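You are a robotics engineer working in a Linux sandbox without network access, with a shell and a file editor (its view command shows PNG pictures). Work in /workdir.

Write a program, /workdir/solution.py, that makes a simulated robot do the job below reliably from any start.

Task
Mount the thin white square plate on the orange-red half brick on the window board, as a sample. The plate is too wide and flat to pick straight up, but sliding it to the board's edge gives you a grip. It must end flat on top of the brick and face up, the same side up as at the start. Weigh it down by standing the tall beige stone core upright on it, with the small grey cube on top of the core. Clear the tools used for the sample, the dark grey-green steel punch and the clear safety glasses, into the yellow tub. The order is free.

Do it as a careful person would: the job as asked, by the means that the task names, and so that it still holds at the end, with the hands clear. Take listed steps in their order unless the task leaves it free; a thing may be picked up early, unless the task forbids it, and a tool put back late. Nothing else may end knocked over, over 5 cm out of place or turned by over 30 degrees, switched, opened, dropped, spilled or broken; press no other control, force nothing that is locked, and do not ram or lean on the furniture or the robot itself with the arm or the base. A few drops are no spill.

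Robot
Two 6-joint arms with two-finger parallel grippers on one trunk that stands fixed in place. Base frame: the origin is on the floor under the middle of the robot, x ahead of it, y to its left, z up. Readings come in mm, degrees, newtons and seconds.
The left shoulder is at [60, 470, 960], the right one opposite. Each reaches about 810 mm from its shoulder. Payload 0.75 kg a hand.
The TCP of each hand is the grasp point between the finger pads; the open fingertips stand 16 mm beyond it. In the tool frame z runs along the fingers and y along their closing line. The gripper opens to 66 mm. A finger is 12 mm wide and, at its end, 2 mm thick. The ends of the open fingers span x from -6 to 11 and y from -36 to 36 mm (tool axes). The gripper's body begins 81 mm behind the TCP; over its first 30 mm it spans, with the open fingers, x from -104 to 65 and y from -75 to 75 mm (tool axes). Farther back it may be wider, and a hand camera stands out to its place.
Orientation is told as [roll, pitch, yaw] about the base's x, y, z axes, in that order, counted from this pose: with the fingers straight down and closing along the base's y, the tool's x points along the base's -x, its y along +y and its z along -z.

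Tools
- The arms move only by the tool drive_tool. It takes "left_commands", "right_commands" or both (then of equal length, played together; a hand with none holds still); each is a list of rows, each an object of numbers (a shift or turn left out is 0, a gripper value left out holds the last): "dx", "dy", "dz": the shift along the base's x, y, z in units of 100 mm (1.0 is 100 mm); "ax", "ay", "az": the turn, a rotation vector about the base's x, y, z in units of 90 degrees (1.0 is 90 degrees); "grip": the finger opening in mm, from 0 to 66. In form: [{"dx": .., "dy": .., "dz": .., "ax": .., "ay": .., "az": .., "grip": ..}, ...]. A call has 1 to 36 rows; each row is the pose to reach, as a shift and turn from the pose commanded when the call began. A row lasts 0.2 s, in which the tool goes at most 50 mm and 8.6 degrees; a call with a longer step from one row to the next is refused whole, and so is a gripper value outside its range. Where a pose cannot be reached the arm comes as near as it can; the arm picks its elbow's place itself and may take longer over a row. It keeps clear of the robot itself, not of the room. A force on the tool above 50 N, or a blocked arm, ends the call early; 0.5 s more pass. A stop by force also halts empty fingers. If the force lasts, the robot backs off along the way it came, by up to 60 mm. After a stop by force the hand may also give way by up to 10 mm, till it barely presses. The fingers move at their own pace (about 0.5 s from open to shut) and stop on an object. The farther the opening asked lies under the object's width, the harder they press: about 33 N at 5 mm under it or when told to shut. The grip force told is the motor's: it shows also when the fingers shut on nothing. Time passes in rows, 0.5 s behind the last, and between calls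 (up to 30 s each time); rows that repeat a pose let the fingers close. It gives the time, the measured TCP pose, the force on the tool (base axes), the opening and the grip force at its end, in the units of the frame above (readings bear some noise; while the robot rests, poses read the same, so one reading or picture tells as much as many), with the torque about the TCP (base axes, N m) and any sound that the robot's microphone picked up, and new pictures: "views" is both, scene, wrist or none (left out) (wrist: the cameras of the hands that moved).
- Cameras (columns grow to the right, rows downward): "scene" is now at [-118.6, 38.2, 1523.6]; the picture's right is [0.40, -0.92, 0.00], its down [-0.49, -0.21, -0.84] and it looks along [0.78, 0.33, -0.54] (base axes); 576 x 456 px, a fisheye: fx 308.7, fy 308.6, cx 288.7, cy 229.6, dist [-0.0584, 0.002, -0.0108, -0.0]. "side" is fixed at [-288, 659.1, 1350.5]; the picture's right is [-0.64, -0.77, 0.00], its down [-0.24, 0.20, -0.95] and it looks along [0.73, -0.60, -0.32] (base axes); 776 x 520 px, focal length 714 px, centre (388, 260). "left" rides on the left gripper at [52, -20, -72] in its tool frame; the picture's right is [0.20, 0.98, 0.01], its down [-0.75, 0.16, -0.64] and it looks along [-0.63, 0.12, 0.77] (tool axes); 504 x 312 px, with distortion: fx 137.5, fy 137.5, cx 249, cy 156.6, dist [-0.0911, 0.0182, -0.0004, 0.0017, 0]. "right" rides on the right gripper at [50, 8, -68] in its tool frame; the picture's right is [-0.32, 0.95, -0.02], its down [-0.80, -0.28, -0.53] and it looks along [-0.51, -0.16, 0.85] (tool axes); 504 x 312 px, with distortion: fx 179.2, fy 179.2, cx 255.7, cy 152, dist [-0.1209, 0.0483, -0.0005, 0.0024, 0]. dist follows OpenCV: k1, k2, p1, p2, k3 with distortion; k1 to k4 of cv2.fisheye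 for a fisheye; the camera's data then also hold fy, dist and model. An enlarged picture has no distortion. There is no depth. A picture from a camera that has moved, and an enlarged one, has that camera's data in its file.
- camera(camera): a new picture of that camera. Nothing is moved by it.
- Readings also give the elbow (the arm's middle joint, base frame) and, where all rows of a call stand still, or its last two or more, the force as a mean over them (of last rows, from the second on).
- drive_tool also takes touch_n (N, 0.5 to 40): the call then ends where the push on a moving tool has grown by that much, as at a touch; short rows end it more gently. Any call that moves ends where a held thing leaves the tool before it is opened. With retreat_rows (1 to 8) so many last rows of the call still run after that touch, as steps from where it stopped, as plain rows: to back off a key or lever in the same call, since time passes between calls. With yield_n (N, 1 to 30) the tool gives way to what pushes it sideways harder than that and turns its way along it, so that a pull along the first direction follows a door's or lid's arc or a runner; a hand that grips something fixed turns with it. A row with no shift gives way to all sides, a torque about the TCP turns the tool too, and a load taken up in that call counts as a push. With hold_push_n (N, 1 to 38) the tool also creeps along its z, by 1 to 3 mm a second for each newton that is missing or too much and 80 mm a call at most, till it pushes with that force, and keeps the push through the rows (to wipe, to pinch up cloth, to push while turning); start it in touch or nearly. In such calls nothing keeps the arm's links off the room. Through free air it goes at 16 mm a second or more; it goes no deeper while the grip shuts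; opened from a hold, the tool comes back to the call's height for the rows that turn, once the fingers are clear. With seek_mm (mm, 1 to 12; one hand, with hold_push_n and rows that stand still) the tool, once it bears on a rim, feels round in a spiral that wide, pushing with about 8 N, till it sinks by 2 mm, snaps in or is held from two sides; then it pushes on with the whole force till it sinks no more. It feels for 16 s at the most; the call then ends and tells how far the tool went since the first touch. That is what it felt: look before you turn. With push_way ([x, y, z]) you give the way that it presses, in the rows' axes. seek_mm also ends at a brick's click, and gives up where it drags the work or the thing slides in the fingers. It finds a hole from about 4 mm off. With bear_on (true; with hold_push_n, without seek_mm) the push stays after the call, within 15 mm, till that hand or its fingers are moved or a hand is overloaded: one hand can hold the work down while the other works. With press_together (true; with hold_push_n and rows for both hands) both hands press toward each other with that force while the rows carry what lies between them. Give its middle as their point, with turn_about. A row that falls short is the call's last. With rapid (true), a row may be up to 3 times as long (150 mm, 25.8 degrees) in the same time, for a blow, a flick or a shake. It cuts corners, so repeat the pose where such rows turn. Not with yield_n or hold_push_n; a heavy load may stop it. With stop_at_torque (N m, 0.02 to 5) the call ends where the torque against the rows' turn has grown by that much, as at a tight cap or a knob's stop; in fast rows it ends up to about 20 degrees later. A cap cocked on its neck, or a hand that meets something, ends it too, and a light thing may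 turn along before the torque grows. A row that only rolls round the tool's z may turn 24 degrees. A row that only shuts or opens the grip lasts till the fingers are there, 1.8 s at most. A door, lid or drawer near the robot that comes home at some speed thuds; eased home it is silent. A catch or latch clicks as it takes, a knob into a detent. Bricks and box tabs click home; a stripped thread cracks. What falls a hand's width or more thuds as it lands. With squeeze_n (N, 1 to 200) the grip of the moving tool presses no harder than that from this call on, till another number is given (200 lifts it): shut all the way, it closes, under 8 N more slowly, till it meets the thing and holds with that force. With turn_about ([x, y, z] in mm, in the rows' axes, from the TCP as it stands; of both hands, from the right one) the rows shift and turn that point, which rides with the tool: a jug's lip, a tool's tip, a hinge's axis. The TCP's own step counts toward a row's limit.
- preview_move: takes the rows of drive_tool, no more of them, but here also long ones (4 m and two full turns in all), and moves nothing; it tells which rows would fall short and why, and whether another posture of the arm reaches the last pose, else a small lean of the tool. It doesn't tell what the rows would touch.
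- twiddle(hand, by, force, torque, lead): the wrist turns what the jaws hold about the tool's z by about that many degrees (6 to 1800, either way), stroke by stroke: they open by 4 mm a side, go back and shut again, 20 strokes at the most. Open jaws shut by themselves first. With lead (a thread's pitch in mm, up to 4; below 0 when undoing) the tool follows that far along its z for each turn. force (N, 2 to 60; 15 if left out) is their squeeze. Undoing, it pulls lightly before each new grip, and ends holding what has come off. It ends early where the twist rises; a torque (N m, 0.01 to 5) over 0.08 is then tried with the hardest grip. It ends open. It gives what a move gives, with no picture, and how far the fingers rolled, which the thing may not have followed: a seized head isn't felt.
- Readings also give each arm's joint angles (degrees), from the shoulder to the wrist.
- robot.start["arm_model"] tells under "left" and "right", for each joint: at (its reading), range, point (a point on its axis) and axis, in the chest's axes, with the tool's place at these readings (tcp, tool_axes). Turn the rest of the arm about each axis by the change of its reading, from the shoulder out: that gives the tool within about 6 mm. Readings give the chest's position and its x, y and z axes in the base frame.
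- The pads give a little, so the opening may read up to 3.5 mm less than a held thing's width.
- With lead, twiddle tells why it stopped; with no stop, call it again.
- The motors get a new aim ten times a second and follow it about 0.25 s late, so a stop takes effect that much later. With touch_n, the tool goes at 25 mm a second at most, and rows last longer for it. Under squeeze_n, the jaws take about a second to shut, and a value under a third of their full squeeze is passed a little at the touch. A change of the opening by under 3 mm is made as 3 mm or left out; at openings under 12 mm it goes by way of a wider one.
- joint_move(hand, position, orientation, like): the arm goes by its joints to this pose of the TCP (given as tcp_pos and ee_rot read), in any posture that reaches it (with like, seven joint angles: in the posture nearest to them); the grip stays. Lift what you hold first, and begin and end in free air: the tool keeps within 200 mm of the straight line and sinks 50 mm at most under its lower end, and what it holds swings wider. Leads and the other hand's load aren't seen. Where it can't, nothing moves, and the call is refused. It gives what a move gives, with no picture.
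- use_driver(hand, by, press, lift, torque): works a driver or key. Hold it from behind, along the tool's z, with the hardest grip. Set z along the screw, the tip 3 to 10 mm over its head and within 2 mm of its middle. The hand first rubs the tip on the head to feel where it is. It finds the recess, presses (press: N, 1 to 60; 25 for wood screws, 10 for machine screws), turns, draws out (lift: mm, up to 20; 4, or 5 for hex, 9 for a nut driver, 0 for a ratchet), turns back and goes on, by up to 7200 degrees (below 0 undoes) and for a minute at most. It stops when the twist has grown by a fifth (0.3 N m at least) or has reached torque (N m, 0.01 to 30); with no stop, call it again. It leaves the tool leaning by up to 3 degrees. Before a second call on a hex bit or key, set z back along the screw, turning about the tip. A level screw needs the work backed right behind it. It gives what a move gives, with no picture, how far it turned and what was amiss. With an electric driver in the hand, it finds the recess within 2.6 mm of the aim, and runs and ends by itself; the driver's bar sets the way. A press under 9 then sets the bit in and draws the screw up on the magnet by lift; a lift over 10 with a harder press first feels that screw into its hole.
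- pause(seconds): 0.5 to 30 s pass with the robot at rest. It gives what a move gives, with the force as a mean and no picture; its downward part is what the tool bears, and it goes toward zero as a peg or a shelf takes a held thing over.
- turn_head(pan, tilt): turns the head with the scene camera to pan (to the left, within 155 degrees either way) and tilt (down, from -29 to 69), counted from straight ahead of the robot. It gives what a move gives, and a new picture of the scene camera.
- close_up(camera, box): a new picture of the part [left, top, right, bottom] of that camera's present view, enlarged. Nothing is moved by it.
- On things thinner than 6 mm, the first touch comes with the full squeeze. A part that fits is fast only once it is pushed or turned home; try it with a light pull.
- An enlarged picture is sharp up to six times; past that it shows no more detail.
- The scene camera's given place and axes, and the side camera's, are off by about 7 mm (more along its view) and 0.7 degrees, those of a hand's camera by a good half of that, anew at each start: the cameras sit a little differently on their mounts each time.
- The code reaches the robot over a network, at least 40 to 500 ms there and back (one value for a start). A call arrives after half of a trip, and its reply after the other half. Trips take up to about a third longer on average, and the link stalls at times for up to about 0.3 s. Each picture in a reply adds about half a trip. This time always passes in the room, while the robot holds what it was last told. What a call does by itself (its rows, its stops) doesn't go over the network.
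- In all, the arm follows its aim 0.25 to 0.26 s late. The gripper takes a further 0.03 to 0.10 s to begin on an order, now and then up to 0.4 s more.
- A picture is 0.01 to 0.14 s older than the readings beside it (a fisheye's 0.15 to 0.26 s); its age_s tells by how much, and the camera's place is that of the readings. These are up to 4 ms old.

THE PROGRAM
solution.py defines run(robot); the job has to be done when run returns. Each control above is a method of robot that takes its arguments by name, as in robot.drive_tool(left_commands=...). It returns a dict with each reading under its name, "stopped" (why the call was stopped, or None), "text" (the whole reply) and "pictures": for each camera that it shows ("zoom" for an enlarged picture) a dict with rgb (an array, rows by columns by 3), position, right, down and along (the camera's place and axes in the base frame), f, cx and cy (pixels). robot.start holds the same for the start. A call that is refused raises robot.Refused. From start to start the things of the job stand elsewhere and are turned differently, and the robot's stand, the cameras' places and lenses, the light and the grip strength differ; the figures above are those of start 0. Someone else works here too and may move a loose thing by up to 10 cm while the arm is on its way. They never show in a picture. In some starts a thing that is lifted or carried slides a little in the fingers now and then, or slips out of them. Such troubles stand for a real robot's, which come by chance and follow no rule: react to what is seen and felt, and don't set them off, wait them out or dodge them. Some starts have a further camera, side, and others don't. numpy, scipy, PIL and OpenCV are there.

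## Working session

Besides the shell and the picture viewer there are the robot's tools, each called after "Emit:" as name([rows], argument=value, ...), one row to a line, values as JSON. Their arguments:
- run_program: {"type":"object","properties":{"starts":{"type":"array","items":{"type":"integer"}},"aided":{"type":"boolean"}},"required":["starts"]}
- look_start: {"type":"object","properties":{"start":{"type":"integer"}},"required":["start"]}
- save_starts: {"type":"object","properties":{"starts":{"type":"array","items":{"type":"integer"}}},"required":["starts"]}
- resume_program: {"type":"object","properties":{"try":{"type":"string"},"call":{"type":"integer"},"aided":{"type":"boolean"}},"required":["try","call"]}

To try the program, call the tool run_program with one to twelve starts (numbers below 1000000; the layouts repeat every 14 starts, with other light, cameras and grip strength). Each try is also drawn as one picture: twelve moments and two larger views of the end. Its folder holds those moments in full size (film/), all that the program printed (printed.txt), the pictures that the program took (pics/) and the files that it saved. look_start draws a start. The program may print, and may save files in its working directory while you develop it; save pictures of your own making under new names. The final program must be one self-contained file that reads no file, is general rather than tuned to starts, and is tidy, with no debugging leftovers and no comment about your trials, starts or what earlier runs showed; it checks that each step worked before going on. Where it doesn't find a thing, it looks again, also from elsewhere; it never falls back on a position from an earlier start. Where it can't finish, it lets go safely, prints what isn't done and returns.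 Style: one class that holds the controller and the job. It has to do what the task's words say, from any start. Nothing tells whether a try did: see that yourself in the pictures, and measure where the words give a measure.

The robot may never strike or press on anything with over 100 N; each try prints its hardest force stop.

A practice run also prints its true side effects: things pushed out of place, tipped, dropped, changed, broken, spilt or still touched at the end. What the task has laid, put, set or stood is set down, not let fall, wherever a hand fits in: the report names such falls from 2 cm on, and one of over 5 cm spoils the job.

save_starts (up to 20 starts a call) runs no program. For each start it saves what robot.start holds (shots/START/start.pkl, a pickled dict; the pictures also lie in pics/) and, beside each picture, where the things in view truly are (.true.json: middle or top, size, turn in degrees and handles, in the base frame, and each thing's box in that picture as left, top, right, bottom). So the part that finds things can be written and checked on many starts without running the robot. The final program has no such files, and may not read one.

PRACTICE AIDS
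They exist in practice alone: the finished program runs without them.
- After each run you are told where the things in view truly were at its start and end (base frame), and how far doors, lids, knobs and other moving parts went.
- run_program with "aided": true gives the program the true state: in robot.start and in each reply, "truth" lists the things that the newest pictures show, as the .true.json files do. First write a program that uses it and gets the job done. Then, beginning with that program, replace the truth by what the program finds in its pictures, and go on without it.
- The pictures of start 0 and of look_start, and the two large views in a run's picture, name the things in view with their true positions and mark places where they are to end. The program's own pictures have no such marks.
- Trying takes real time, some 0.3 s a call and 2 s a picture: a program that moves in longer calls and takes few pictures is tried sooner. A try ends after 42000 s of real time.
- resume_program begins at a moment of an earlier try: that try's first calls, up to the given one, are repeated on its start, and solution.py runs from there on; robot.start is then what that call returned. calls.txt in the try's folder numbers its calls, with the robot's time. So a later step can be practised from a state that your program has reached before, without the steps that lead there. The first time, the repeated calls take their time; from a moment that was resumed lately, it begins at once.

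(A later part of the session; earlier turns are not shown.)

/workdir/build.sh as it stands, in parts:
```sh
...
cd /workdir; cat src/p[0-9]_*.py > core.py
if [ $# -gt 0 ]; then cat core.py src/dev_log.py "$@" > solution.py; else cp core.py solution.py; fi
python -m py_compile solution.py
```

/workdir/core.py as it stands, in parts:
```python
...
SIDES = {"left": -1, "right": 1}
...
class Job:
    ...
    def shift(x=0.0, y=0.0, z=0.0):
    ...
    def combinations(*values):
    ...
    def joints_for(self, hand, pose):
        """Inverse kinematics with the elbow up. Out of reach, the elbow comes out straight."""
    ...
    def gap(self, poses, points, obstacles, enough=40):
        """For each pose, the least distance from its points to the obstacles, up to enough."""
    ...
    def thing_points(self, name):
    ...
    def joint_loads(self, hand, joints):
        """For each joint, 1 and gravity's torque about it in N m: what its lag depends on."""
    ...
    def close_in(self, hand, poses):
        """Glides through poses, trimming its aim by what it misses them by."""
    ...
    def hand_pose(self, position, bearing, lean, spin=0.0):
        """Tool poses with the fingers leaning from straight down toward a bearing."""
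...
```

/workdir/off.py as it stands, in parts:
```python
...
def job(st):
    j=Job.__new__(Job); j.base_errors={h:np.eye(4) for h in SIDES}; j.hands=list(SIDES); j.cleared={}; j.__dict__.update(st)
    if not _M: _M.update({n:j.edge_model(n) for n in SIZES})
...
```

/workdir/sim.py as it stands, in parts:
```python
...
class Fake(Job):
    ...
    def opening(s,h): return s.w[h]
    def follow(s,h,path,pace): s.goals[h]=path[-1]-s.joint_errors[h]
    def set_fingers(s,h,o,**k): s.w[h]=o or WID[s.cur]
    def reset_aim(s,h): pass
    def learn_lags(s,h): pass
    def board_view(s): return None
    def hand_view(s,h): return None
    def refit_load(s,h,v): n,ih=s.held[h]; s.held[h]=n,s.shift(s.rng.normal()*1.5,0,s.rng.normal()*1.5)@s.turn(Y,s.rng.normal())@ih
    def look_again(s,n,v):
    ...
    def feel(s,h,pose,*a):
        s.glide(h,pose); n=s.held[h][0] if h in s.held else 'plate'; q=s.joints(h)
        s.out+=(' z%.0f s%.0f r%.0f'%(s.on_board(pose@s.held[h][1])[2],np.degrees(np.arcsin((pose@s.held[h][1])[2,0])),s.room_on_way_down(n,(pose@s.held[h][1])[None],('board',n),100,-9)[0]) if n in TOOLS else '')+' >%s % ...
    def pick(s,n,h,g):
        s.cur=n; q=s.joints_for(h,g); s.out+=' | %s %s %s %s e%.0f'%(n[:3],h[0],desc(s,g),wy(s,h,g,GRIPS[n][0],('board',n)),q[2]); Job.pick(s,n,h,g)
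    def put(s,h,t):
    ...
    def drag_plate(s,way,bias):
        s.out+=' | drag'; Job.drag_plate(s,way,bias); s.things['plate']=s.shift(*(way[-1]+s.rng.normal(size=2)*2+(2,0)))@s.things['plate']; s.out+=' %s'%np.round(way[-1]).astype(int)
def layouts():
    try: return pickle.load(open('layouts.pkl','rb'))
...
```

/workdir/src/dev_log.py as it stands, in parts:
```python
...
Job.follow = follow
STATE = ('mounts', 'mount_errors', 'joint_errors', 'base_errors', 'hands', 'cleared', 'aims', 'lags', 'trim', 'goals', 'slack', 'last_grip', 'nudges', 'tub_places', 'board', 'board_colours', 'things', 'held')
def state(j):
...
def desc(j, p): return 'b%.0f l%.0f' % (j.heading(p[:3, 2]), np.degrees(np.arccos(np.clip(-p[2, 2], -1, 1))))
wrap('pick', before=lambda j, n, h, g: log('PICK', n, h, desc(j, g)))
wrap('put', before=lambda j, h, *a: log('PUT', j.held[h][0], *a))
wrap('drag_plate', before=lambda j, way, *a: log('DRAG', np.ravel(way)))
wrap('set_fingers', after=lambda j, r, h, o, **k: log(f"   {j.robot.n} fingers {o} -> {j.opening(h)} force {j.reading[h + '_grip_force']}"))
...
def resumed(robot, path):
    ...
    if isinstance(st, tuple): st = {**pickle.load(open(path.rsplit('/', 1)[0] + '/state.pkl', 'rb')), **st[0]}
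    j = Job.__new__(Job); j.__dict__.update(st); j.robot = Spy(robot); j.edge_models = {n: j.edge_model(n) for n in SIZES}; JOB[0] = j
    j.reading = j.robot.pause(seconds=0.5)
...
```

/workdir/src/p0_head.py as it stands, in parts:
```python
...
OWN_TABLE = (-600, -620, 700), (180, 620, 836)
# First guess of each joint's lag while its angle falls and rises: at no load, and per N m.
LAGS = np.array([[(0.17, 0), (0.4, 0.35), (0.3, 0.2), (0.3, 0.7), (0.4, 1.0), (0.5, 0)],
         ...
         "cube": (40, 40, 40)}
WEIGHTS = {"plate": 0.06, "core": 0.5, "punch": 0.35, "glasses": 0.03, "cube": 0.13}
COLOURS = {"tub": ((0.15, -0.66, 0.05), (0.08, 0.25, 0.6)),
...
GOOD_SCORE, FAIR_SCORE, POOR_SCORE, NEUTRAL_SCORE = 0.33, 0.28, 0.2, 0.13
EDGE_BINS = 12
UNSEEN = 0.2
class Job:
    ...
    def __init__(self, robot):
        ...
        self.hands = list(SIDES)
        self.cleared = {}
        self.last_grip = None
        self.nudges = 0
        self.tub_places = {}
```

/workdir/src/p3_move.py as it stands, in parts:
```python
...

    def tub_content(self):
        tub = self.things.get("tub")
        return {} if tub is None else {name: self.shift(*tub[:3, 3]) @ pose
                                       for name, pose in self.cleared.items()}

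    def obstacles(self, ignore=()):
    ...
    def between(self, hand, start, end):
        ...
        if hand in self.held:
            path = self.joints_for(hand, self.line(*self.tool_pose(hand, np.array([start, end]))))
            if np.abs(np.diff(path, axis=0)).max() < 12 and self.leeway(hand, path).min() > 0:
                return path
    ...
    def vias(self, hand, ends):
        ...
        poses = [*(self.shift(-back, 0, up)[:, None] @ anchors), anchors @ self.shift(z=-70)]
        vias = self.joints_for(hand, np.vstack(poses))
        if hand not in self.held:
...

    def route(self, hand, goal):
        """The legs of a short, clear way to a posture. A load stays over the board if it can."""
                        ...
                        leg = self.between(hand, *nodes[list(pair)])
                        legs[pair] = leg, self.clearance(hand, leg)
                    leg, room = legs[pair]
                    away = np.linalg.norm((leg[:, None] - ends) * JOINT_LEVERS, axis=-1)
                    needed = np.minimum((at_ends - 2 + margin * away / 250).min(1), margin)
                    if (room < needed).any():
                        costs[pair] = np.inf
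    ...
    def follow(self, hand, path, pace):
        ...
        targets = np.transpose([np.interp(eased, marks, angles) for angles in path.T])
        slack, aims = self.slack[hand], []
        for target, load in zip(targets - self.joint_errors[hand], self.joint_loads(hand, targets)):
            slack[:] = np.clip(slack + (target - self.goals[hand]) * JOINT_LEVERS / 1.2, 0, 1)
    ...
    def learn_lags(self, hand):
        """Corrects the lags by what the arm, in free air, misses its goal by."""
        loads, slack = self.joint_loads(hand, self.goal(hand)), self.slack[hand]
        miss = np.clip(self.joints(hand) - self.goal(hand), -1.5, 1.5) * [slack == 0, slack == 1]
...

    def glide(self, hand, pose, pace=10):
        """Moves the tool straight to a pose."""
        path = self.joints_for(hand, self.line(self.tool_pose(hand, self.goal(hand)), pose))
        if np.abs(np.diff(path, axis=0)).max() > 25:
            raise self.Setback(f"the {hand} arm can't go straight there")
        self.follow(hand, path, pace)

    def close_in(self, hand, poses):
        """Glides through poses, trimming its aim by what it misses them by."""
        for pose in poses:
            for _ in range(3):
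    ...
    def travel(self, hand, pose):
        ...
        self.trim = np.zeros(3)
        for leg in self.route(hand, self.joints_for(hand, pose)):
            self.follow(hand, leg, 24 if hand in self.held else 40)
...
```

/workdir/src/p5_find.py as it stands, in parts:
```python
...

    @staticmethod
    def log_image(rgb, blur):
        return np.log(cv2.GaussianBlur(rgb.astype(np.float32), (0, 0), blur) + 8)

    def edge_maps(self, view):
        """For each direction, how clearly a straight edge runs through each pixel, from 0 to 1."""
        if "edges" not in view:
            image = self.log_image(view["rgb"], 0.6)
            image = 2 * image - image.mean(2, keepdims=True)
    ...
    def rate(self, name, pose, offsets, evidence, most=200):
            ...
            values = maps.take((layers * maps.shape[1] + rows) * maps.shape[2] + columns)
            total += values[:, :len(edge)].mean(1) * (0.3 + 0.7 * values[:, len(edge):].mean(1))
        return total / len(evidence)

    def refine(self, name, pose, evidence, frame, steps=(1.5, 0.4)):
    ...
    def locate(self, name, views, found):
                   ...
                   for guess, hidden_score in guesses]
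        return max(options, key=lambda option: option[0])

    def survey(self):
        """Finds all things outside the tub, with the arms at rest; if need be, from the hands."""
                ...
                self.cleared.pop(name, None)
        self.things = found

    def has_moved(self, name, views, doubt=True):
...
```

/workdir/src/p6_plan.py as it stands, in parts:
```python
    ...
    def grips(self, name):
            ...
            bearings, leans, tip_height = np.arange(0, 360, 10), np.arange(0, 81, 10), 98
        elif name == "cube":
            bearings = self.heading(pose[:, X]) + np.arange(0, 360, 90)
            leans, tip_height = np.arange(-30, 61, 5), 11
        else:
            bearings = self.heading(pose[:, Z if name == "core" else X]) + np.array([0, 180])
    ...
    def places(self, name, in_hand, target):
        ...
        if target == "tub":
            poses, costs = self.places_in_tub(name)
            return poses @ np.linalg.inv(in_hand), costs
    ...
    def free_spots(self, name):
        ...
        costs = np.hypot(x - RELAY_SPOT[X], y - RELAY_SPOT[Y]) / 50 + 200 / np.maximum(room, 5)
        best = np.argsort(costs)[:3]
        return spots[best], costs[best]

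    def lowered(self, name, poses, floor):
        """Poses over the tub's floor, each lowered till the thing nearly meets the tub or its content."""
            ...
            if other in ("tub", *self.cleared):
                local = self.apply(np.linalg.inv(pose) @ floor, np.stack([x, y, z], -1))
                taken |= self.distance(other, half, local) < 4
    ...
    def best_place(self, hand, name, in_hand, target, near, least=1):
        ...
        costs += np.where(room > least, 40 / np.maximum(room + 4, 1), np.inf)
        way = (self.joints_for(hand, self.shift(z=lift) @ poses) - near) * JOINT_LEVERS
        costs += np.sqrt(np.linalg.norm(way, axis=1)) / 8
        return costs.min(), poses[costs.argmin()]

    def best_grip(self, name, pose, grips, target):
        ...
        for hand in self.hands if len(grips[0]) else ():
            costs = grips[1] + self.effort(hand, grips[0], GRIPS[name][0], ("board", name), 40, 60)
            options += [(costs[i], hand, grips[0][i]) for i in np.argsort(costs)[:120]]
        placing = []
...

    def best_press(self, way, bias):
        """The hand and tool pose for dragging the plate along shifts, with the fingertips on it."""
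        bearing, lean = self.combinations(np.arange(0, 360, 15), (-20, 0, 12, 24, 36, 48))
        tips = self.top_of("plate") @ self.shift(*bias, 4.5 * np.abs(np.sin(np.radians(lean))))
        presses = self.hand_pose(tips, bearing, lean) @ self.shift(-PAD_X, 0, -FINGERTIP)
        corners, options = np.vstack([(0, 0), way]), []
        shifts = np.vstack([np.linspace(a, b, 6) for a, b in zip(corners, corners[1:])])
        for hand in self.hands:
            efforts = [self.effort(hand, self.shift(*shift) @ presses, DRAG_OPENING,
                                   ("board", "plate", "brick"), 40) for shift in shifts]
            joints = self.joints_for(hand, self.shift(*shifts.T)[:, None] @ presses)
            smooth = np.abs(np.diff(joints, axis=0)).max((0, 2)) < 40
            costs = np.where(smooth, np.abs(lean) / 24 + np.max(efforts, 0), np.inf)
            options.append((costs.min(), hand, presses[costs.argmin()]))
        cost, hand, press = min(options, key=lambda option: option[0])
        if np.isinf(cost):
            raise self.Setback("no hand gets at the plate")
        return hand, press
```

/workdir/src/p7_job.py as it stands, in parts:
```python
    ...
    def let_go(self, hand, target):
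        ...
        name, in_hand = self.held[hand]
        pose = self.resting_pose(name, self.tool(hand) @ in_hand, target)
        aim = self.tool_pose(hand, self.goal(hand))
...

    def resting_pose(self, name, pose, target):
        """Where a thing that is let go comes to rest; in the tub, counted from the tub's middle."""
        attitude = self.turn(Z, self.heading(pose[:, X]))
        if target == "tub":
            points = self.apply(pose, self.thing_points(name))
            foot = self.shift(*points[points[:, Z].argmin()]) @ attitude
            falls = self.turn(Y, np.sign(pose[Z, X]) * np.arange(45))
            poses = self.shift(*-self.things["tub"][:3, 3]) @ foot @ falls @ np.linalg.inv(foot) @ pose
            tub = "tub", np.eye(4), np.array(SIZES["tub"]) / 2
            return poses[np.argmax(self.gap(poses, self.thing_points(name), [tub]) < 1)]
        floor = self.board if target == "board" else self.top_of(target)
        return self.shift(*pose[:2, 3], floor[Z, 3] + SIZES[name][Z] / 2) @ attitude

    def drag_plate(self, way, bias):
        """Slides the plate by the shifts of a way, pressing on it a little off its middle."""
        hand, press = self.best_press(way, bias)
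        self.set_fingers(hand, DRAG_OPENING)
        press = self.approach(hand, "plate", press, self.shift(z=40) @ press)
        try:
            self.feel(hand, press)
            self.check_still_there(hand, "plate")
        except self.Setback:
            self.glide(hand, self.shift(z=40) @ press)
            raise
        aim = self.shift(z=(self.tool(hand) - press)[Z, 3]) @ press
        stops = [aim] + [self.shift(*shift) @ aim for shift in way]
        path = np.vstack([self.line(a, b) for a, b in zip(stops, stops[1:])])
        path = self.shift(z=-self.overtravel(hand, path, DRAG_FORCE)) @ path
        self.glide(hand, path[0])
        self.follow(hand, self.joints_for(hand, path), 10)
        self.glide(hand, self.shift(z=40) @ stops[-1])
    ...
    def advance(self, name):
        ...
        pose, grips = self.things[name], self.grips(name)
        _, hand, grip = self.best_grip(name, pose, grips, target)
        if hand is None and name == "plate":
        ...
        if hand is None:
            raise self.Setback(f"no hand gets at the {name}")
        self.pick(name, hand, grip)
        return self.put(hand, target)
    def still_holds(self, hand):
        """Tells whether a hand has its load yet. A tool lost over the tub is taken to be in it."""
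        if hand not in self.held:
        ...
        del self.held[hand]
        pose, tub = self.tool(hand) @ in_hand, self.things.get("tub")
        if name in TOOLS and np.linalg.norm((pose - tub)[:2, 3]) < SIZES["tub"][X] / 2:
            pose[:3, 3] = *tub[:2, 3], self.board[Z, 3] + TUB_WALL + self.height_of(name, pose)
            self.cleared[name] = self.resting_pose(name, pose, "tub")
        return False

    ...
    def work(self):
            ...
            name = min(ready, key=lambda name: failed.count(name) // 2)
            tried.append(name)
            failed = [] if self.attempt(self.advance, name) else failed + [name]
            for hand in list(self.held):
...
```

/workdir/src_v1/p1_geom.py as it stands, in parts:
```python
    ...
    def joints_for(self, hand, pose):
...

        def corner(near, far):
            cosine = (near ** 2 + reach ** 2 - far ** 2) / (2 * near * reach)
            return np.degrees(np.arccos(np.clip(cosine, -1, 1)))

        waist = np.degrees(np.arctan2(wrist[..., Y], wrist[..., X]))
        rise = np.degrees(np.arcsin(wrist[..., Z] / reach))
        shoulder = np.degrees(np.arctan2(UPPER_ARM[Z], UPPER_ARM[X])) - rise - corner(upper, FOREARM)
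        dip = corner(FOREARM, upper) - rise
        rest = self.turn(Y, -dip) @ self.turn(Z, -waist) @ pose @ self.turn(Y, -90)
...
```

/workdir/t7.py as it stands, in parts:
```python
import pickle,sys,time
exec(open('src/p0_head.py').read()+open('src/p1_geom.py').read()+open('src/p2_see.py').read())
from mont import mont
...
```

```bash
cd /workdir && cat > t26.py <<'EOF'
from sim import *
print(len(layouts()))
def G(j,h,p):
    j.held={h:('core',None)}; g=j.joint_loads(h,j.joints_for(h,p))[...,1,1]; j.held={}; return g
for k in range(len(layouts())):
    tag,j=make(k,0); j.things['plate']=j.top_of('brick')@j.shift(z=4.5); del j.things['punch'],j.things['glasses']
    g,c=j.grips('core'); o=[tag,j.on_board(j.things['core'])[:2].round(),j.on_board(j.things['brick'])[:2].round()]
    for h in SIDES:
        e=j.effort(h,g,66,('board','core'),40,60); ok=np.isfinite(e)
        if not ok.any(): continue
        gg=g[ok]; s=G(j,h,gg); o.append('%s min %.1f'%(h[0],s.min()))
        for i in np.argsort(s):
            cost,p=j.best_place(h,'core',j.in_hand('core',gg[i],j.things['core']),'plate',j.joints_for(h,gg[i]))
            if np.isfinite(cost): o.append('%.1f %s q2 %.0f -> %.1f q2 %.0f'%(s[i],desc(j,gg[i]),j.joints_for(h,gg[i])[1],G(j,h,p),j.joints_for(h,p)[1])); break
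    print(*o)
EOF
python t26.py
```

```text
11
3 [195. 215.] [ 41. 199.] l min 11.8 11.8 b-50/l80 q2 39 -> 10.7 q2 30 r min 8.1 8.1 b30/l70 q2 11 -> 5.9 q2 -4
14 [219. 208.] [ 49. 233.] l min 12.6 12.6 b-30/l70 q2 46 -> 10.5 q2 29 r min 10.8 10.8 b30/l80 q2 33 -> 8.6 q2 17
15 [156. 284.] [ 37. 247.] l min 12.4 12.4 b-60/l80 q2 45 -> 11.6 q2 37 r min 9.9 9.9 b20/l60 q2 23 -> 8.1 q2 12
16 [156. 209.] [ 48. 218.] l min 12.7 12.7 b-70/l80 q2 49 -> 11.3 q2 35 r min 8.4 8.4 b20/l60 q2 13 -> 7.3 q2 5
18 [167. 244.] [ 50. 214.] l min 12.0 12.0 b-60/l80 q2 41 -> 11.0 q2 31 r min 9.7 9.7 b30/l60 q2 20 -> 7.8 q2 8
19 [161. 225.] [ 72. 232.] l min 11.9 11.9 b-70/l80 q2 40 -> 11.0 q2 31 r min 7.3 7.3 b30/l60 q2 4 -> 6.4 q2 -2
21 [182. 246.] [ 43. 207.] l min 10.3 10.3 b-40/l80 q2 28 -> 9.4 q2 21 r min 10.6 10.6 b30/l70 q2 29 -> 8.8 q2 18
25 [213. 218.] [ 53. 240.] l min 13.5 13.5 b-60/l70 q2 58 -> 11.1 q2 33 r min 9.8 9.8 b20/l70 q2 23 -> 8.0 q2 11
20 [214. 260.] [ 83. 215.] l min 10.8 10.8 b-40/l80 q2 32 -> 10.5 q2 29 r min 10.1 10.1 b30/l60 q2 24 -> 7.9 q2 10
22 [128. 192.] [ 42. 208.] l min 9.3 9.3 b-40/l60 q2 18 -> 8.3 q2 12 r min 9.8 9.8 b30/l60 q2 23 -> 9.3 q2 18
26 [215. 191.] [ 98. 203.] r min 8.7 8.7 b10/l60 q2 15 -> 7.1 q2 3
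```

```bash
cd /workdir && cat > t27.py <<'EOF'
from off import *
import re
j=job({'held':{}})
for f in sorted(glob.glob('runs/01[79]*/log.txt')):
    n=None; prev=None; best={}
    for l in open(f):
        if l.startswith('PICK'): cur=l.split()[1]
        if 'fingers 0 ->' in l: n=cur
        elif 'fingers' in l: n=None
        m=re.search(r' ([lr])\*? to.*err \[(.*?)\].*q \[(.*?)\] F',l)
        if m:
            h={'l':'left','r':'right'}[m[1]]; q=np.array(list(map(float,m[3].split()))); j.held={h:(n,0)} if n else {}
            if prev is not None and prev[0]==h and q[1]<prev[1][1]-2:
                g=j.joint_loads(h,prev[1])[1,1]; best[n]=max(best.get(n,0),round(float(g),1))
            prev=h,q
    print(f[5:16],best)
EOF
python t27.py
```

```text
017_start14 {None: 8.5, 'punch': 8.9, 'glasses': 7.9, 'plate': 7.2}
017_start16 {None: 8.7, 'punch': 9.7, 'glasses': 7.4, 'plate': 5.9, 'core': 9.2, 'cube': 9.4}
019_start14 {None: 8.9, 'punch': 9.1, 'glasses': 4.7, 'plate': 8.3, 'core': 9.8, 'cube': 7.7}
019_start15 {None: 8.9, 'punch': 10.1, 'glasses': 8.0, 'plate': 7.3, 'core': 10.0, 'cube': 9.4}
019_start17 {None: 8.1, 'punch': 11.1, 'plate': 6.8, 'core': 9.1, 'cube': 8.0}
019_start18 {None: 8.9, 'punch': 10.0, 'glasses': 7.5, 'plate': 6.7}
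019_start19 {None: 8.9, 'punch': 9.4, 'glasses': 7.7, 'plate': 6.2, 'core': 8.2, 'cube': 7.6}
019_start20 {None: 8.8, 'glasses': 7.0, 'plate': 5.3, 'core': 8.4, 'cube': 7.3}
```

```bash
cd /workdir && rm -rf src_v2 && cp -r src src_v2 && cat > /tmp/e.py <<'EOF'
from ed import *
sub('p0_head.py','"core": 0.5,','"core": 0.63,')
sub('p0_head.py','''# First guess of each''','''# The gravity torque in N m against which a shoulder is still sure to rise.
MOST_STRAIN = 10.3
# First guess of each''')
# ---- strain
method('p3_move.py','joint_loads','''
    def load(self, hand):
        return self.held[hand][0] if hand in self.held else None

    def joint_loads(self, hand, joints, load):
        """For each joint, 1 and gravity's torque about it in N m: what its lag depends on."""
        upper, fore, wrist, tool = self.link_poses(hand, joints)
        masses = [(0.9, fore), (0.8, wrist), (0.35 + WEIGHTS.get(load, 0), tool)]
        axes = [(upper, Y, 0), (upper, Y, 1), (fore, Y, 1), (fore, X, SIDES[hand]), (wrist, Y, 1),
                (tool, Z, 0)]
        loads = np.ones(np.shape(joints) + (2,))
        for joint, (link, axis, sign) in enumerate(axes):
            lever = sum(mass * (at - link)[..., :3, 3] for mass, at in masses[joint // 2:])
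            torque = np.cross(lever, (0, 0, -9.81e-3))
            loads[..., joint, 1] = sign * (torque * link[..., :3, axis]).sum(-1)
        return loads

    def strain(self, hand, joints, load):
        return self.joint_loads(hand, joints, load)[..., 1, 1]

    def postures(self, hand, poses, start, load):
        """Joint angles for tool poses, coming from a start with a load.

        Where the shoulder would have to rise and can't, the hand swings about the vertical instead.
        """
        joints = self.joints_for(hand, poses)
        stuck = (self.strain(hand, start, load) > MOST_STRAIN) & (joints[..., 1] < start[..., 1])
        if not stuck.any():
            return joints
        local = np.linalg.inv(self.base_errors[hand]) @ poses
        tcp, along = local[..., :3, 3] - SHOULDERS[hand], HAND * local[..., :3, Z]
        elbow = self.turn(Y, start[..., 1])[..., :3, :3] @ UPPER_ARM
        drop = np.clip((elbow - tcp + along)[..., Z], -FOREARM, FOREARM)
        crook = self.corner(*np.linalg.norm([tcp[..., :2], along[..., :2]], axis=-1),
                            elbow[..., X] + np.sqrt(FOREARM ** 2 - drop ** 2))
        bearing = self.heading(tcp) + SIDES[hand] * np.sign(start[..., 3] - 15) * crook
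        place = self.shift(*np.moveaxis(poses[..., :3, 3], -1, 0))
        swung = place @ self.turn(Z, bearing - self.heading(along)) @ np.linalg.inv(place) @ poses
        return np.where(stuck[..., None], self.joints_for(hand, swung), joints)
''')
sub('p1_geom.py','''
        def corner(near, far):
            cosine = (near ** 2 + reach ** 2 - far ** 2) / (2 * near * reach)
            return np.degrees(np.arccos(np.clip(cosine, -1, 1)))

''','')
sub('p1_geom.py','''        shoulder = np.degrees(np.arctan2(UPPER_ARM[Z], UPPER_ARM[X])) - rise - corner(upper, FOREARM)
        dip = corner(FOREARM, upper) - rise''','''        upright = np.degrees(np.arctan2(UPPER_ARM[Z], UPPER_ARM[X]))
        shoulder = upright - rise - self.corner(reach, upper, FOREARM)
        dip = self.corner(reach, FOREARM, upper) - rise''')
sub('p1_geom.py','''    @staticmethod
    def rod(''','''    @staticmethod
    def corner(side, other_side, opposite):
        """The angle between two sides of a triangle."""
        cosine = (side ** 2 + other_side ** 2 - opposite ** 2) / (2 * side * other_side + 1e-9)
        return np.degrees(np.arccos(np.clip(cosine, -1, 1)))

    @staticmethod
    def rod(''')
sub('p3_move.py','''        slack, aims = self.slack[hand], []
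        for target, load in zip(targets - self.joint_errors[hand], self.joint_loads(hand, targets)):''','''        slack, loads, aims = self.slack[hand], self.joint_loads(hand, targets, self.load(hand)), []
        for target, load in zip(targets - self.joint_errors[hand], loads):''')
sub('p3_move.py','self.joint_loads(hand, self.goal(hand)), self','self.joint_loads(hand, self.goal(hand), self.load(hand)), self')
sub('p3_move.py','''            path = self.joints_for(hand, self.line(*self.tool_pose(hand, np.array([start, end]))))
            if''','''            line = self.line(*self.tool_pose(hand, np.array([start, end])))
            path = np.vstack([start, self.postures(hand, line[1:-1], start, self.load(hand)), end])
            if''')
sub('p3_move.py','vias = self.joints_for(hand, np.vstack(poses))','vias = self.postures(hand, np.vstack(poses), ends[0], self.load(hand))')
sub('p3_move.py','''                        legs[pair] = leg, self.clearance(hand, leg)
''','''                        legs[pair] = leg, self.clearance(hand, leg)
''')
sub('p3_move.py','if (room < needed).any():','if (room < needed).any() or self.too_heavy(hand, leg):')
sub('p3_move.py','''    def route(self''','''    def too_heavy(self, hand, path):
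        """Tells whether the shoulder would have to rise on a path where it can't."""
        strained = self.strain(hand, path[1:], self.load(hand)) > MOST_STRAIN + 0.2
        return np.minimum(np.diff(path[:, 1]), 0)[strained].sum() < -0.7

    def route(self''')
method('p3_move.py','glide','''
    def glide(self, hand, pose, pace=10):
        """Moves the tool straight to a pose."""
        start = self.goal(hand)
        line = self.line(self.tool_pose(hand, start), pose)
        path = np.vstack([start, self.postures(hand, line[1:], start, self.load(hand))])
        if np.abs(np.diff(path, axis=0)).max() > 25:
            raise self.Setback(f"the {hand} arm can't go straight there")
        self.follow(hand, path, pace)
''')
sub('p3_move.py','self.route(hand, self.joints_for(hand, pose)):','self.route(hand, self.postures(hand, pose, self.goal(hand), self.load(hand))):')
method('p6_plan.py','effort','''
    def effort(self, hand, poses, opening, touching, lift=0, back=0, least=1, load=None):
        """How awkward tool poses are, with the ways up and back from them; infinite if impossible."""
        start = self.joints_for(hand, poses)
        joints = [start] + [self.postures(hand, self.shift(z=lift * share) @ poses, start, load)
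                            for share in (0.5, 1) if lift]
        joints = np.array(joints + [self.joints_for(hand, poses @ self.shift(z=-back * share))
                                    for share in (0.5, 1) if back])
        leeway, sweep = self.leeway(hand, joints).min(0), np.ptp(joints, axis=0).max(-1)
        room = np.where((leeway > 4 + least) & (sweep < (40 if load else 75)), 40.0, -40)
        for stage in joints:
            free = room > least
            if free.any():
                room[free] = np.minimum(room[free], self.clearance(hand, stage[free], opening, touching))
        stretch = np.maximum(65 - start[:, 2], 0) / 15
        costs = 80 / np.maximum(room + 4, 1) + 30 / np.maximum(leeway, 1) + stretch ** 2
        costs += 2 * np.maximum(self.strain(hand, start, load) - 0.9 * MOST_STRAIN, 0)
        return np.where(room > least, costs, np.inf)
''')
sub('p6_plan.py','''            costs = grips[1] + self.effort(hand, grips[0], GRIPS[name][0], ("board", name), 40, 60)
''','''            costs = grips[1] + self.effort(hand, grips[0], GRIPS[name][0], ("board", name), 40, 60,
                                           load=name)
''')
sub('p6_plan.py','''        way = (self.joints_for(hand, self.shift(z=lift) @ poses) - near) * JOINT_LEVERS
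        costs += np.sqrt(np.linalg.norm(way, axis=1)) / 8
''','''        way = self.joints_for(hand, self.shift(z=lift) @ poses) - near
        costs += np.sqrt(np.linalg.norm(way * JOINT_LEVERS, axis=1)) / 8
        if self.strain(hand, near, name) > MOST_STRAIN:
            costs[way[:, 1] < -1] = np.inf
''')
sub('p5_find.py','''            total += values[:, :len(edge)].mean(1) * (0.3 + 0.7 * values[:, len(edge):].mean(1))''','''            sharpness = values[:, :len(edge)].sum(1) / max(len(edge), 1)
            total += sharpness * (0.3 + 0.7 * values[:, len(edge):].mean(1))''')
EOF
PYTHONPATH=/workdir python /tmp/e.py && python - <<'EOF'
s=open('/workdir/sim.py').read()
s=s.replace("    def follow(s,h,path,pace): s.goals[h]=path[-1]-s.joint_errors[h]","""    def follow(s,h,path,pace):
        s.goals[h]=path[-1]-s.joint_errors[h]
        if s.too_heavy(h,path): s.out+=' HEAVY'
        if s.load(h)=='core':
            t=np.degrees(np.arccos(np.clip(np.abs((s.tool_pose(h,path)@s.held[h][1])[:,2,2]),0,1))).max()
            if t>6: s.out+=' tilt%.0f'%t
            if path[:,2].min()<42: s.out+=' elb%.0f'%path[:,2].min()""")
s=s.replace("' >%s %s e%.0f'%(desc","' >%s %s e%.0f G%.1f'%(desc").replace("SUPPORTS.get(n))),q[2])","SUPPORTS.get(n))),q[2],s.strain(h,q,s.load(h)))")
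s=s.replace("%s %s %s %s e%.0f'%(n[:3]","%s %s %s %s e%.0f G%.1f'%(n[:3]").replace("('board',n)),q[2]); Job","('board',n)),q[2],s.strain(h,q,n)); Job")
open('/workdir/sim.py','w').write(s)
EOF
./build.sh full.py && ./par.sh 0 11 0 | awk -F'|' '{s=$1; for(i=2;i<=NF;i++) if ($i ~ /cor|pun|!!|HEAVY|RELAY/) s=s"|"$i; print s}'
```

```text
0 L3 OK 61s  | pun l b-93/l10 f-glasses2 e108 G6.7 z100 s51 r5 >b60/l42 k-tub9 e113 G5.5 | cor r b10/l50  e98 G9.4 >b5/l49  e104 G7.0 
1 L14 OK 58s  | pun l b97/l30 f-glasses5 e73 G9.0 z86 s65 r11 >b50/l34  e112 G6.1 | cor r b10/l60  e73 G12.1 >b-27/l60  e56 G11.1 
2 L15 OK 53s  | pun l b88/l25 f-glasses3 e53 G10.1 z86 s65 r11 >b40/l38 rail-tub9 e87 G8.3 | cor r b10/l50  e82 G11.0 >b-37/l48  e64 G10.0 
3 L16 OK 36s  | pun l b68/l30  e63 G9.8 z86 s65 r11 >b-70/l35  e92 G8.1 | cor r b10/l50  e101 G9.4 >b6/l50  e101 G8.0 
4 L18 OK 66s  | pun l b109/l15  e53 G10.1 z100 s51 r5 >b60/l38  e81 G8.3 | cor r b20/l50  e86 G10.8 >b-25/l49  e72 G9.7 
5 L19 OK 75s  | pun l b89/l30 f-glasses2 e66 G9.3 z86 s65 r11 >b30/l34  e113 G5.7 | cor r b0/l30  e90 G9.2 >b8/l30  e93 G7.7 
6 L21 OK 47s  | pun l b90/l30 f-glasses9 e83 G8.4 z86 s65 r11 >b-50/l34  e107 G6.5 | cor l b-20/l60  e82 G11.5 >b-4/l60  e67 G11.0 
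7 L25 OK 47s  | pun l b-96/l20  e80 G9.2 z84 s61 r11 >b40/l41 rail-tub3 e100 G7.5 | cor r b10/l60  e92 G10.8 >b-23/l59  e76 G9.9 
8 L20 OK 60s  | pun l b98/l30  e80 G8.5 z86 s65 r11 >b40/l37  e122 G5.0 | cor r b30/l50  e84 G11.1 >b-26/l50  e70 G9.8 
9 L22 OK 37s  | pun l b112/l30  e90 G7.9 z86 s65 r11 >b-50/l34  e111 G6.1 | cor l b-80/l60  e98 G10.2 >b-106/l59  e95 G9.0 
10 L26 OK 56s  | pun l b-81/l35 k-cube5 e102 G8.2 z88 s-63 r14 >b30/l28 rail-tub6 e97 G7.6 | cor r b0/l50  e96 G9.8 >b-9/l51  e98 G8.1 | cub l b60/l30  e61 G8.9 RELAY >b15/l30  e64 G9.0 
```

```bash
cd /workdir
cat > /tmp/e.py <<'EOF'
from ed import *
# ---- tub
method('p6_plan.py','places_in_tub','''
    def tub_floor(self):
        return self.shift(*self.things["tub"][:2, 3], self.board[Z, 3] + TUB_WALL)

    def across_tub(self, name, flip):
        """The pose on the tub's floor in which a tool lies lowest, rising along x."""
        ahead, slant = self.combinations(np.arange(-20, 31, 2), np.arange(30, 70, 2))
        poses = self.lowered(name, self.shift(ahead) @ self.turn(Y, -slant) @ self.turn(Z, flip))
        return poses[poses[:, Z, 3].argmin()]

    def places_in_tub(self, name):
        """Poses in which a tool stands aslant in the tub, or nearly, and how little each is liked.

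        The first tool goes across the middle, where it would slide anyway, and the second beside it.
        """
        if name not in self.tub_places:
            ranges = np.transpose([(0, 360), (45, 90), (-30, 45), (-40, 40), (-40, 40), (0, 2)])
            samples = np.random.default_rng(0).uniform(*ranges, (100000 if self.cleared else 5000, 6))
            samples[:, 3:5] *= bool(self.cleared)
            bearing, slant, ahead, aside, roll, flip = samples.T
            poses = (self.turn(Z, bearing) @ self.shift(ahead, aside) @ self.turn(Y, -slant)
                     @ self.turn(X, roll) @ self.turn(Z, 180 * np.floor(flip)))
            poses = self.lowered(name, poses)
            heights = poses[:, Z, 3]
            costs = ((heights - 50) / 12) ** 2 + np.abs(roll) / 15
            best = [i for i in np.argsort(costs)[:650] if heights[i] < 110]
            self.tub_places[name] = poses[best], costs[best]
        return self.tub_floor() @ self.tub_places[name][0], self.tub_places[name][1]
''')
sub('p6_plan.py','def lowered(self, name, poses, floor):','def lowered(self, name, poses):')
sub('p6_plan.py','np.linalg.inv(pose) @ floor,','np.linalg.inv(pose) @ self.tub_floor(),')
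method('p7_job.py','resting_pose','''
    def resting_pose(self, name, pose, target):
        """Where a thing that is let go comes to rest; in the tub, counted from the tub's floor."""
        attitude = self.turn(Z, self.heading(pose[:, X]))
        if target == "tub" and self.cleared:
            return np.linalg.inv(self.tub_floor()) @ pose
        if target == "tub":
            flip = 180 * (pose[Z, X] < 0)
            return attitude @ self.turn(Z, flip) @ self.across_tub(name, flip)
        floor = self.board if target == "board" else self.top_of(target)
        return self.shift(*pose[:2, 3], floor[Z, 3] + SIZES[name][Z] / 2) @ attitude
''')
method('p3_move.py','tub_content','''
    def tub_content(self):
        return {name: self.tub_floor() @ pose for name, pose in self.cleared.items()
                if "tub" in self.things}
''')
sub('p7_job.py','''        pose, tub = self.tool(hand) @ in_hand, self.things.get("tub")
        if name in TOOLS and np.linalg.norm((pose - tub)[:2, 3]) < SIZES["tub"][X] / 2:
            pose[:3, 3] = *tub[:2, 3], self.board[Z, 3] + TUB_WALL + self.height_of(name, pose)
''','''        pose = self.tool(hand) @ in_hand
        if name in TOOLS and np.linalg.norm((pose - self.tub_floor())[:2, 3]) < SIZES["tub"][X]:
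            pose[:3, 3] = self.tub_floor()[:3, 3] + (0, 0, self.height_of(name, pose))
''')
# ---- glasses weight
sub('p5_find.py','        return total / len(evidence)\n','        return total / len(evidence) * SCORE_FACTORS.get(name, 1)\n')
sub('p0_head.py','EDGE_BINS = 12','SCORE_FACTORS = {"glasses": 0.82}\nEDGE_BINS = 12')
sub('p5_find.py','''        return max(options, key=lambda option: option[0])

    def survey''','''        return max([(score * (self.on_board(pose)[X] > 0), pose) for score, pose in options],
                   key=lambda option: option[0])

    def survey''')
# ---- partial drags
method('p6_plan.py','best_press','''
    def best_press(self, way, bias):
        """The hand, tool pose and shifts that drag the plate along as much of a way as can be."""
        bearing, lean = self.combinations(np.arange(0, 360, 15), (-20, 0, 12, 24, 36, 48))
        tips = self.top_of("plate") @ self.shift(*bias, 4.5 * np.abs(np.sin(np.radians(lean))))
        presses = self.hand_pose(tips, bearing, lean) @ self.shift(-PAD_X, 0, -FINGERTIP)
        corners = np.vstack([(0, 0), way])
        shifts = np.vstack([np.linspace(a, b, 6) for a, b in zip(corners, corners[1:])])
        poses, options = self.shift(*shifts.T)[:, None] @ presses, []
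        for hand in self.hands:
            efforts = np.array([self.effort(hand, stage, DRAG_OPENING, ("board", "plate", "brick"), 40)
                                for stage in poses])
            efforts[1:][np.abs(np.diff(self.joints_for(hand, poses), axis=0)).max(2) > 40] = np.inf
            costs = np.abs(lean) / 24 + np.maximum.accumulate(efforts) + self.whims(len(lean))
            options += [(costs[i].min() + 15 * (len(shifts) - i), hand, presses[costs[i].argmin()],
                         shifts[:i + 1]) for i in range(1, len(shifts))]
        cost, *plan = min(options, key=lambda option: option[0])
        if np.isinf(cost):
            raise self.Setback("no hand gets at the plate")
        return plan
''')
method('p7_job.py','drag_plate','''
    def drag_plate(self, way, bias):
        """Slides the plate by the shifts of a way, pressing on it a little off its middle."""
        hand, press, shifts = self.best_press(way, bias)
        self.set_fingers(hand, DRAG_OPENING)
        press = self.approach(hand, "plate", press, self.shift(z=40) @ press)
        try:
            self.feel(hand, press)
            self.check_still_there(hand, "plate")
            stops = self.shift(*shifts.T, (self.tool(hand) - press)[Z, 3]) @ press
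            path = np.vstack([self.line(a, b) for a, b in zip(stops, stops[1:])])
            path = self.shift(z=-self.overtravel(hand, path, DRAG_FORCE)) @ path
            self.glide(hand, path[0])
            self.follow(hand, self.joints_for(hand, path), 10)
        finally:
            self.glide(hand, self.shift(z=45) @ self.tool_pose(hand, self.goal(hand)))
''')
sub('p6_plan.py','''    @staticmethod
    def heading''','''    def whims(self, count):
        """Extra costs that grow with the tries at a thing, so that a plan that fails is varied."""
        return np.random.default_rng(self.tries).random(count) * 3 * max(self.tries - 2, 0)

    @staticmethod
    def heading''')
sub('p0_head.py','        self.nudges = 0\n','        self.nudges = 0\n        self.tries = 0\n')
sub('p7_job.py','            tried.append(name)\n','            self.tries = tried.count(name)\n            tried.append(name)\n')
sub('dev_log.py',"'nudges',","'nudges', 'tries',")
sub('dev_log.py',"j = Job.__new__(Job); j.__dict__","j = Job.__new__(Job); j.tries = 0; j.__dict__")
sub('p6_plan.py','''                                           load=name)
''','''                                           load=name) + self.whims(len(grips[1]))
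''')
sub('p6_plan.py','''        best = np.argsort(costs)[:3]''','''        best = np.argsort(costs + self.whims(len(costs)))[:3]''')
EOF
PYTHONPATH=/workdir python /tmp/e.py && sed -i 's/j.cleared={}; j.__dict__/j.cleared={}; j.tries=0; j.__dict__/' off.py && ./build.sh full.py && cat > t28.py <<'EOF'
from sim import *
tag,j=make(1,0)
for n in TOOLS:
    for f in (0,180):
        p=j.across_tub(n,f); print(n,f,p[:3,3],np.degrees(np.arcsin(p[2,0])))
    P,c=j.places_in_tub(n); print(len(P),np.percentile(j.on_board(P)[:,2],[0,10,50,100]),np.percentile(np.degrees(np.arcsin(P[:,2,0])),[0,10,50,90,100]))
EOF
python t28.py
```

```text
punch 0 [ 6.   0.  71.1] 50.0
punch 180 [12.   0.  75.8] -50.0
650 [73.9 78.9 83.7 87. ] [-60.7 -58.   55.5  64.6  66. ]
glasses 0 [ 4.   0.  61.8] 48.00000000000001
glasses 180 [ 4.   0.  61.8] -48.00000000000001
650 [65.8 68.5 69.7 70.4] [-90.  -88.3  51.5  88.4  90. ]
```

```bash
cd /workdir && cat > /tmp/e.py <<'EOF'
from ed import *
sub('p6_plan.py','''            ranges = np.transpose([(0, 360), (45, 90), (-30, 45), (-40, 40), (-40, 40), (0, 2)])
            samples = np.random.default_rng(0).uniform(*ranges, (100000 if self.cleared else 5000, 6))
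            samples[:, 3:5] *= bool(self.cleared)
''','''            steepest, most, count = (90, 40, 100000) if self.cleared else (66, 0, 3000)
            ranges = [(0, 360), (45, steepest), (-30, 45), (-most, most), (-most, most), (0, 2)]
            samples = np.random.default_rng(0).uniform(*np.transpose(ranges), (count, 6))
''')
sub('p7_job.py','            self.cleared[name] = self.resting_pose(name, pose, "tub")\n        return False','            self.dropped[name] = self.resting_pose(name, pose, "tub")\n        return False')
sub('p7_job.py','A tool lost over the tub is taken to be in it.','A tool lost near the tub may have fallen in.')
sub('p0_head.py','        self.cleared = {}\n','        self.cleared = {}\n        self.dropped = {}\n')
sub('p5_find.py','''        self.things = found
''','''        self.cleared.update({name: pose for name, pose in self.dropped.items() if name not in found})
        self.things, self.dropped = found, {}
''')
sub('dev_log.py',"'nudges',","'nudges', 'dropped',")
sub('dev_log.py',"j.tries = 0;","j.tries = 0; j.dropped = {};")
method('p6_plan.py','grips','''
    def grips(self, name, anywhere=False):
        """Tool poses for gripping a thing as it lies, and how little each is liked.

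        A thing that is only to be slid may be gripped anywhere along its length, and askew.
        """
        pose = self.things[name]
        if name == "plate":
            return self.plate_grips(pose)
        spots, askews = {"punch": (12,), "glasses": (-45, 45)}.get(name, (0,)), (0,)
        if name == "core" and abs(pose[Z, Z]) > 0.9:
            bearings, leans, tip_height = np.arange(0, 360, 10), np.arange(0, 81, 10), 98
        elif name == "cube":
            bearings = self.heading(pose[:, X]) + np.arange(0, 360, 90)
            leans, askews, tip_height = np.arange(-30, 61, 5), np.arange(-16, 17, 8), 11
        else:
            bearings = self.heading(pose[:, Z if name == "core" else X]) + np.array([0, 180])
            leans, tip_height = np.arange(-45, 46, 5), 2.5 if name == "punch" else 7
            if anywhere:
                end = max(SIZES[name]) / 2 - 8
                spots = np.linspace(-min(end, 60), end, 7)
                leans, askews = np.arange(-60, 61, 15), np.arange(-30, 31, 10)
        bearing, lean, spot, askew = self.combinations(bearings, leans, spots, askews)
        sine = np.sin(np.radians(lean))
        tips = self.shift(*pose[:3, 3]) @ self.turn(Z, bearings[0]) @ self.shift(spot)
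        tips[:, Z, 3] += tip_height + 5 * np.abs(sine) - self.height_of(name, pose)
        tips = (tips @ self.turn(Z, bearing + askew - bearings[0])
                @ self.shift(0 if name in TOOLS else 14 * sine))
        grips = self.hand_pose(tips, 0, lean) @ self.shift(-PAD_X, 0, -FINGERTIP)
        slanting = 6 if name in TOOLS and not anywhere else 25
        return grips, np.abs(np.abs(lean) - 30) / slanting + (askew / 7) ** 2
''')
sub('p6_plan.py','''        if name == "cube":
            askew = (self.heading(grip[:, Y]) - self.heading(pose[:, X]) + 45) % 90 - 45
            pose = pose @ self.turn(Z, askew)
''','''        elif name != "core":
            askew = (self.heading(grip[:, Y]) - self.heading(pose[:, X]) + 45) % 90 - 45
            pivot = self.shift(*grip[:3, 3])
            pose = pivot @ self.turn(Z, askew) @ np.linalg.inv(pivot) @ pose
''')
method('p6_plan.py','best_grip','''
    def ranked(self, name, grips, lift):
        """The cost, hand and tool pose of the grips that are in reach, the best first."""
        poses, liking = grips
        options = []
        for hand in self.hands if len(poses) else ():
            costs = liking + self.whims(len(poses))
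            costs += self.effort(hand, poses, GRIPS[name][0], ("board", name), lift, 60, load=name)
            options += [(costs[i], hand, poses[i]) for i in np.argsort(costs)[:120]]
        return sorted((option for option in options if option[0] < np.inf), key=lambda option: option[0])

    def best_grip(self, name, pose, grips, target):
        """The cost, hand and tool pose of the grip that best serves to pick and place a thing."""
        placing, best = [], (np.inf, None, None)
        for cost, hand, grip in self.ranked(name, grips, 40):
            if cost + 0.7 * min(placing, default=0) < best[0]:
                more = self.best_place(hand, name, self.in_hand(name, grip, pose), target,
                                       self.joints_for(hand, grip))[0]
                placing += [more] if np.isfinite(more) else []
                best = (cost + more, hand, grip) if cost + more < best[0] else best
        return best

    def best_slide(self, name):
        """The hand, grip and shift that slide a thing to where there is more room round it."""
        x, y = self.combinations(np.arange(45, 166, 20), np.arange(200, 660, 20))
        obstacles, best = self.obstacles(("board", "table", name)), (np.inf,)
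        for cost, hand, grip in self.ranked(name, self.grips(name, anywhere=True), 0)[:48:3]:
            pose = grip @ self.in_hand(name, grip, self.things[name])
            shifts = (self.board @ self.shift(x, y) - pose)[:, :2, 3]
            stages = [self.shift(*share.T) for share in np.linspace(0, shifts, 13)]
            room = np.array([self.gap(stage @ pose, self.thing_points(name), obstacles, 80)
                             for stage in stages])
            efforts = [self.effort(hand, stage @ grip, GRIPS[name][0], ("board", name), 0, 60)
                       for stage in stages[3::3]]
            costs = cost + np.max(efforts, 0) + 600 / np.maximum(room[-1], 1) + self.whims(len(x))
            costs += (np.hypot(*shifts.T) + np.hypot(x - RELAY_SPOT[X], y - RELAY_SPOT[Y])) / 30
            costs += 2 * np.maximum(-room[0], 0)
            costs[room.min(0) < np.minimum(room[0], 6) - 2] = np.inf
            if costs.min() < best[0]:
                best = costs.min(), hand, grip, shifts[costs.argmin()]
        if np.isinf(best[0]):
            raise self.Setback(f"no hand gets at the {name}")
        return best[1:]
''')
method('p7_job.py','pick','''
    def take_hold(self, name, hand, grip):
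        """Closes the fingers on a thing, and gives the tool pose at which they did."""
        opening, least_width, force = GRIPS[name]
        self.set_fingers(hand, opening)
        grip = self.approach(hand, name, grip, grip @ self.shift(z=-60))
        try:
            self.close_in(hand, grip @ self.shift(z=-np.array([48, 34, 12, 0])))
            self.check_still_there(hand, name)
            self.last_grip = self.tool(hand)
            self.set_fingers(hand, 0, squeeze_n=force)
            if self.opening(hand) < least_width:
                raise self.Setback(f"the fingers missed the {name}")
        except self.Setback:
            self.back_out(hand, name)
            raise
        return grip

    def back_out(self, hand, name):
        self.set_fingers(hand, GRIPS[name][0])
        self.glide(hand, self.tool_pose(hand, self.goal(hand)) @ self.shift(z=-60))

    def pick(self, name, hand, grip):
        grip = self.take_hold(name, hand, grip)
        self.held[hand] = name, self.in_hand(name, self.tool(hand), self.things.pop(name))
        self.glide(hand, self.shift(z=40) @ grip)

    def slide(self, name):
        """Draws a thing along the board, out of a place where it can't be gripped for lifting."""
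        hand, grip, shift = self.best_slide(name)
        grip = self.take_hold(name, hand, grip)
        try:
            self.glide(hand, self.shift(*shift, 2) @ grip)
            self.things[name] = self.tool(hand) @ self.in_hand(name, grip, self.things[name])
        finally:
            self.back_out(hand, name)
''')
sub('p7_job.py','''            raise self.Setback(f"no hand gets at the {name}")
        self.pick''','''            return self.slide(name)
        self.pick''')
sub('dev_log.py',"wrap('pick', before","wrap('best_slide', after=lambda j, r, n: log('SLIDE', n, r[2]))\nwrap('take_hold', before")
EOF
PYTHONPATH=/workdir python /tmp/e.py && sed -i 's/j.tries=0;/j.tries=0; j.dropped={};/' off.py && ./build.sh full.py && python - <<'EOF'
s=open('/workdir/sim.py').read()
s=s.replace("def pick(s,n,h,g):","def slide(s,n):\n        s.out+=' | SLIDE'; Job.slide(s,n); p=s.things[n]; p[2,3]=s.board[2,3]+s.height_of(n,p); s.out+=' to %s'%s.on_board(p)[:2].round()\n    def take_hold(s,n,h,g):").replace("Job.pick(s,n,h,g)","return Job.take_hold(s,n,h,g)")
s=s.replace("s.out+=' | drag'; Job.drag_plate(s,way,bias);","s.out+=' | drag'; Job.drag_plate(s,way,bias); way=s.plan[2];").replace("def layouts():","    def best_press(s,*a): s.plan=Job.best_press(s,*a); return s.plan\ndef layouts():")
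open('/workdir/sim.py','w').write(s)
EOF
cat > t29.py <<'EOF'
"""continue offline from a survey dump"""
from sim import *
for f in sys.argv[1:]:
    j,T,v=loadd(f); j.__class__=Fake; j.__dict__.update(rng=np.random.default_rng(0),w={h:66 for h in SIDES},out='',robot=R,trim=np.zeros(3)); t0=time.time()
    if '019' in f: j.cleared={n:j.shift(z=62)@p for n,p in j.cleared.items()}
    def pr(x): j.out+=' !!'+x[9:]
    core.print=pr; core.MOST_TRIES=5; j.work()
    print(f,'OK' if all(j.is_done(n) for n in ORDER) else 'FAIL','%.0fs'%(time.time()-t0),j.out[:1000],flush=True)
EOF
export OMP_NUM_THREADS=1 OPENBLAS_NUM_THREADS=1; (timeout 550 python t29.py runs/019_start17/d095_survey.pkl runs/019_start18/d311_survey.pkl > v/a.txt 2>&1 & timeout 550 python t29.py runs/019_start20/d078_survey.pkl > v/b.txt 2>&1; wait); cat v/a.txt v/b.txt
```

```text
runs/019_start17/d095_survey.pkl OK 55s  | SLIDE | pun l b94/l15  e114 G6.0 to [125. 500.] | pun l b-86/l20  e109 G7.0 z77 s53 r10 >b57/l32 rail-tub9 e115 G5.4 | gla l b97/l30  e68 G7.8 z111 s-86 r3 >b50/l56  e110 G4.6 | drag >b165/l0  e65 G7.9 [-46   3] | pla r b23/l67  e107 G6.9 >b0/l90  e119 G5.9 | drag >b15/l12  e100 G5.3 [24  0] | cor r b10/l60  e105 G9.2 >b12/l60  e114 G6.6 | cub l b12/l50  e90 G7.9 >b-70/l50  e57 G8.4
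runs/019_start18/d311_survey.pkl FAIL 84s  | drag >b15/l20 k-brick6 e77 G7.6 [34 78] | drag >b60/l36 rail-brick5 e68 G8.4 [-7 40] | drag >b75/l36 rail-window7 e51 G9.0 [-7 29] | drag >b-90/l36 rail-core0 e59 G8.6 [-16  71] | drag >b165/l0 d405-core5 e46 G8.6 [-127  108]
runs/019_start20/d078_survey.pkl OK 58s  | SLIDE | pun l b80/l45 d405-board3 e90 G8.2 to [165. 500.] | pun l b80/l30  e77 G8.8 z77 s53 r8 >b43/l22  e115 G5.3 | gla l b93/l30  e82 G7.1 z109 s81 r4 >b47/l51  e126 G3.0 | drag >b-90/l12  e78 G7.4 [-92  10] | pla r b30/l61  e102 G7.3 >b12/l87  e124 G5.8 | drag >b30/l12  e87 G6.4 [29  6] | cor r b30/l50  e83 G11.1 >b-25/l50  e70 G9.8 | cub l b-22/l45 f-window2 e105 G7.2 >b-60/l45  e54 G8.4
```

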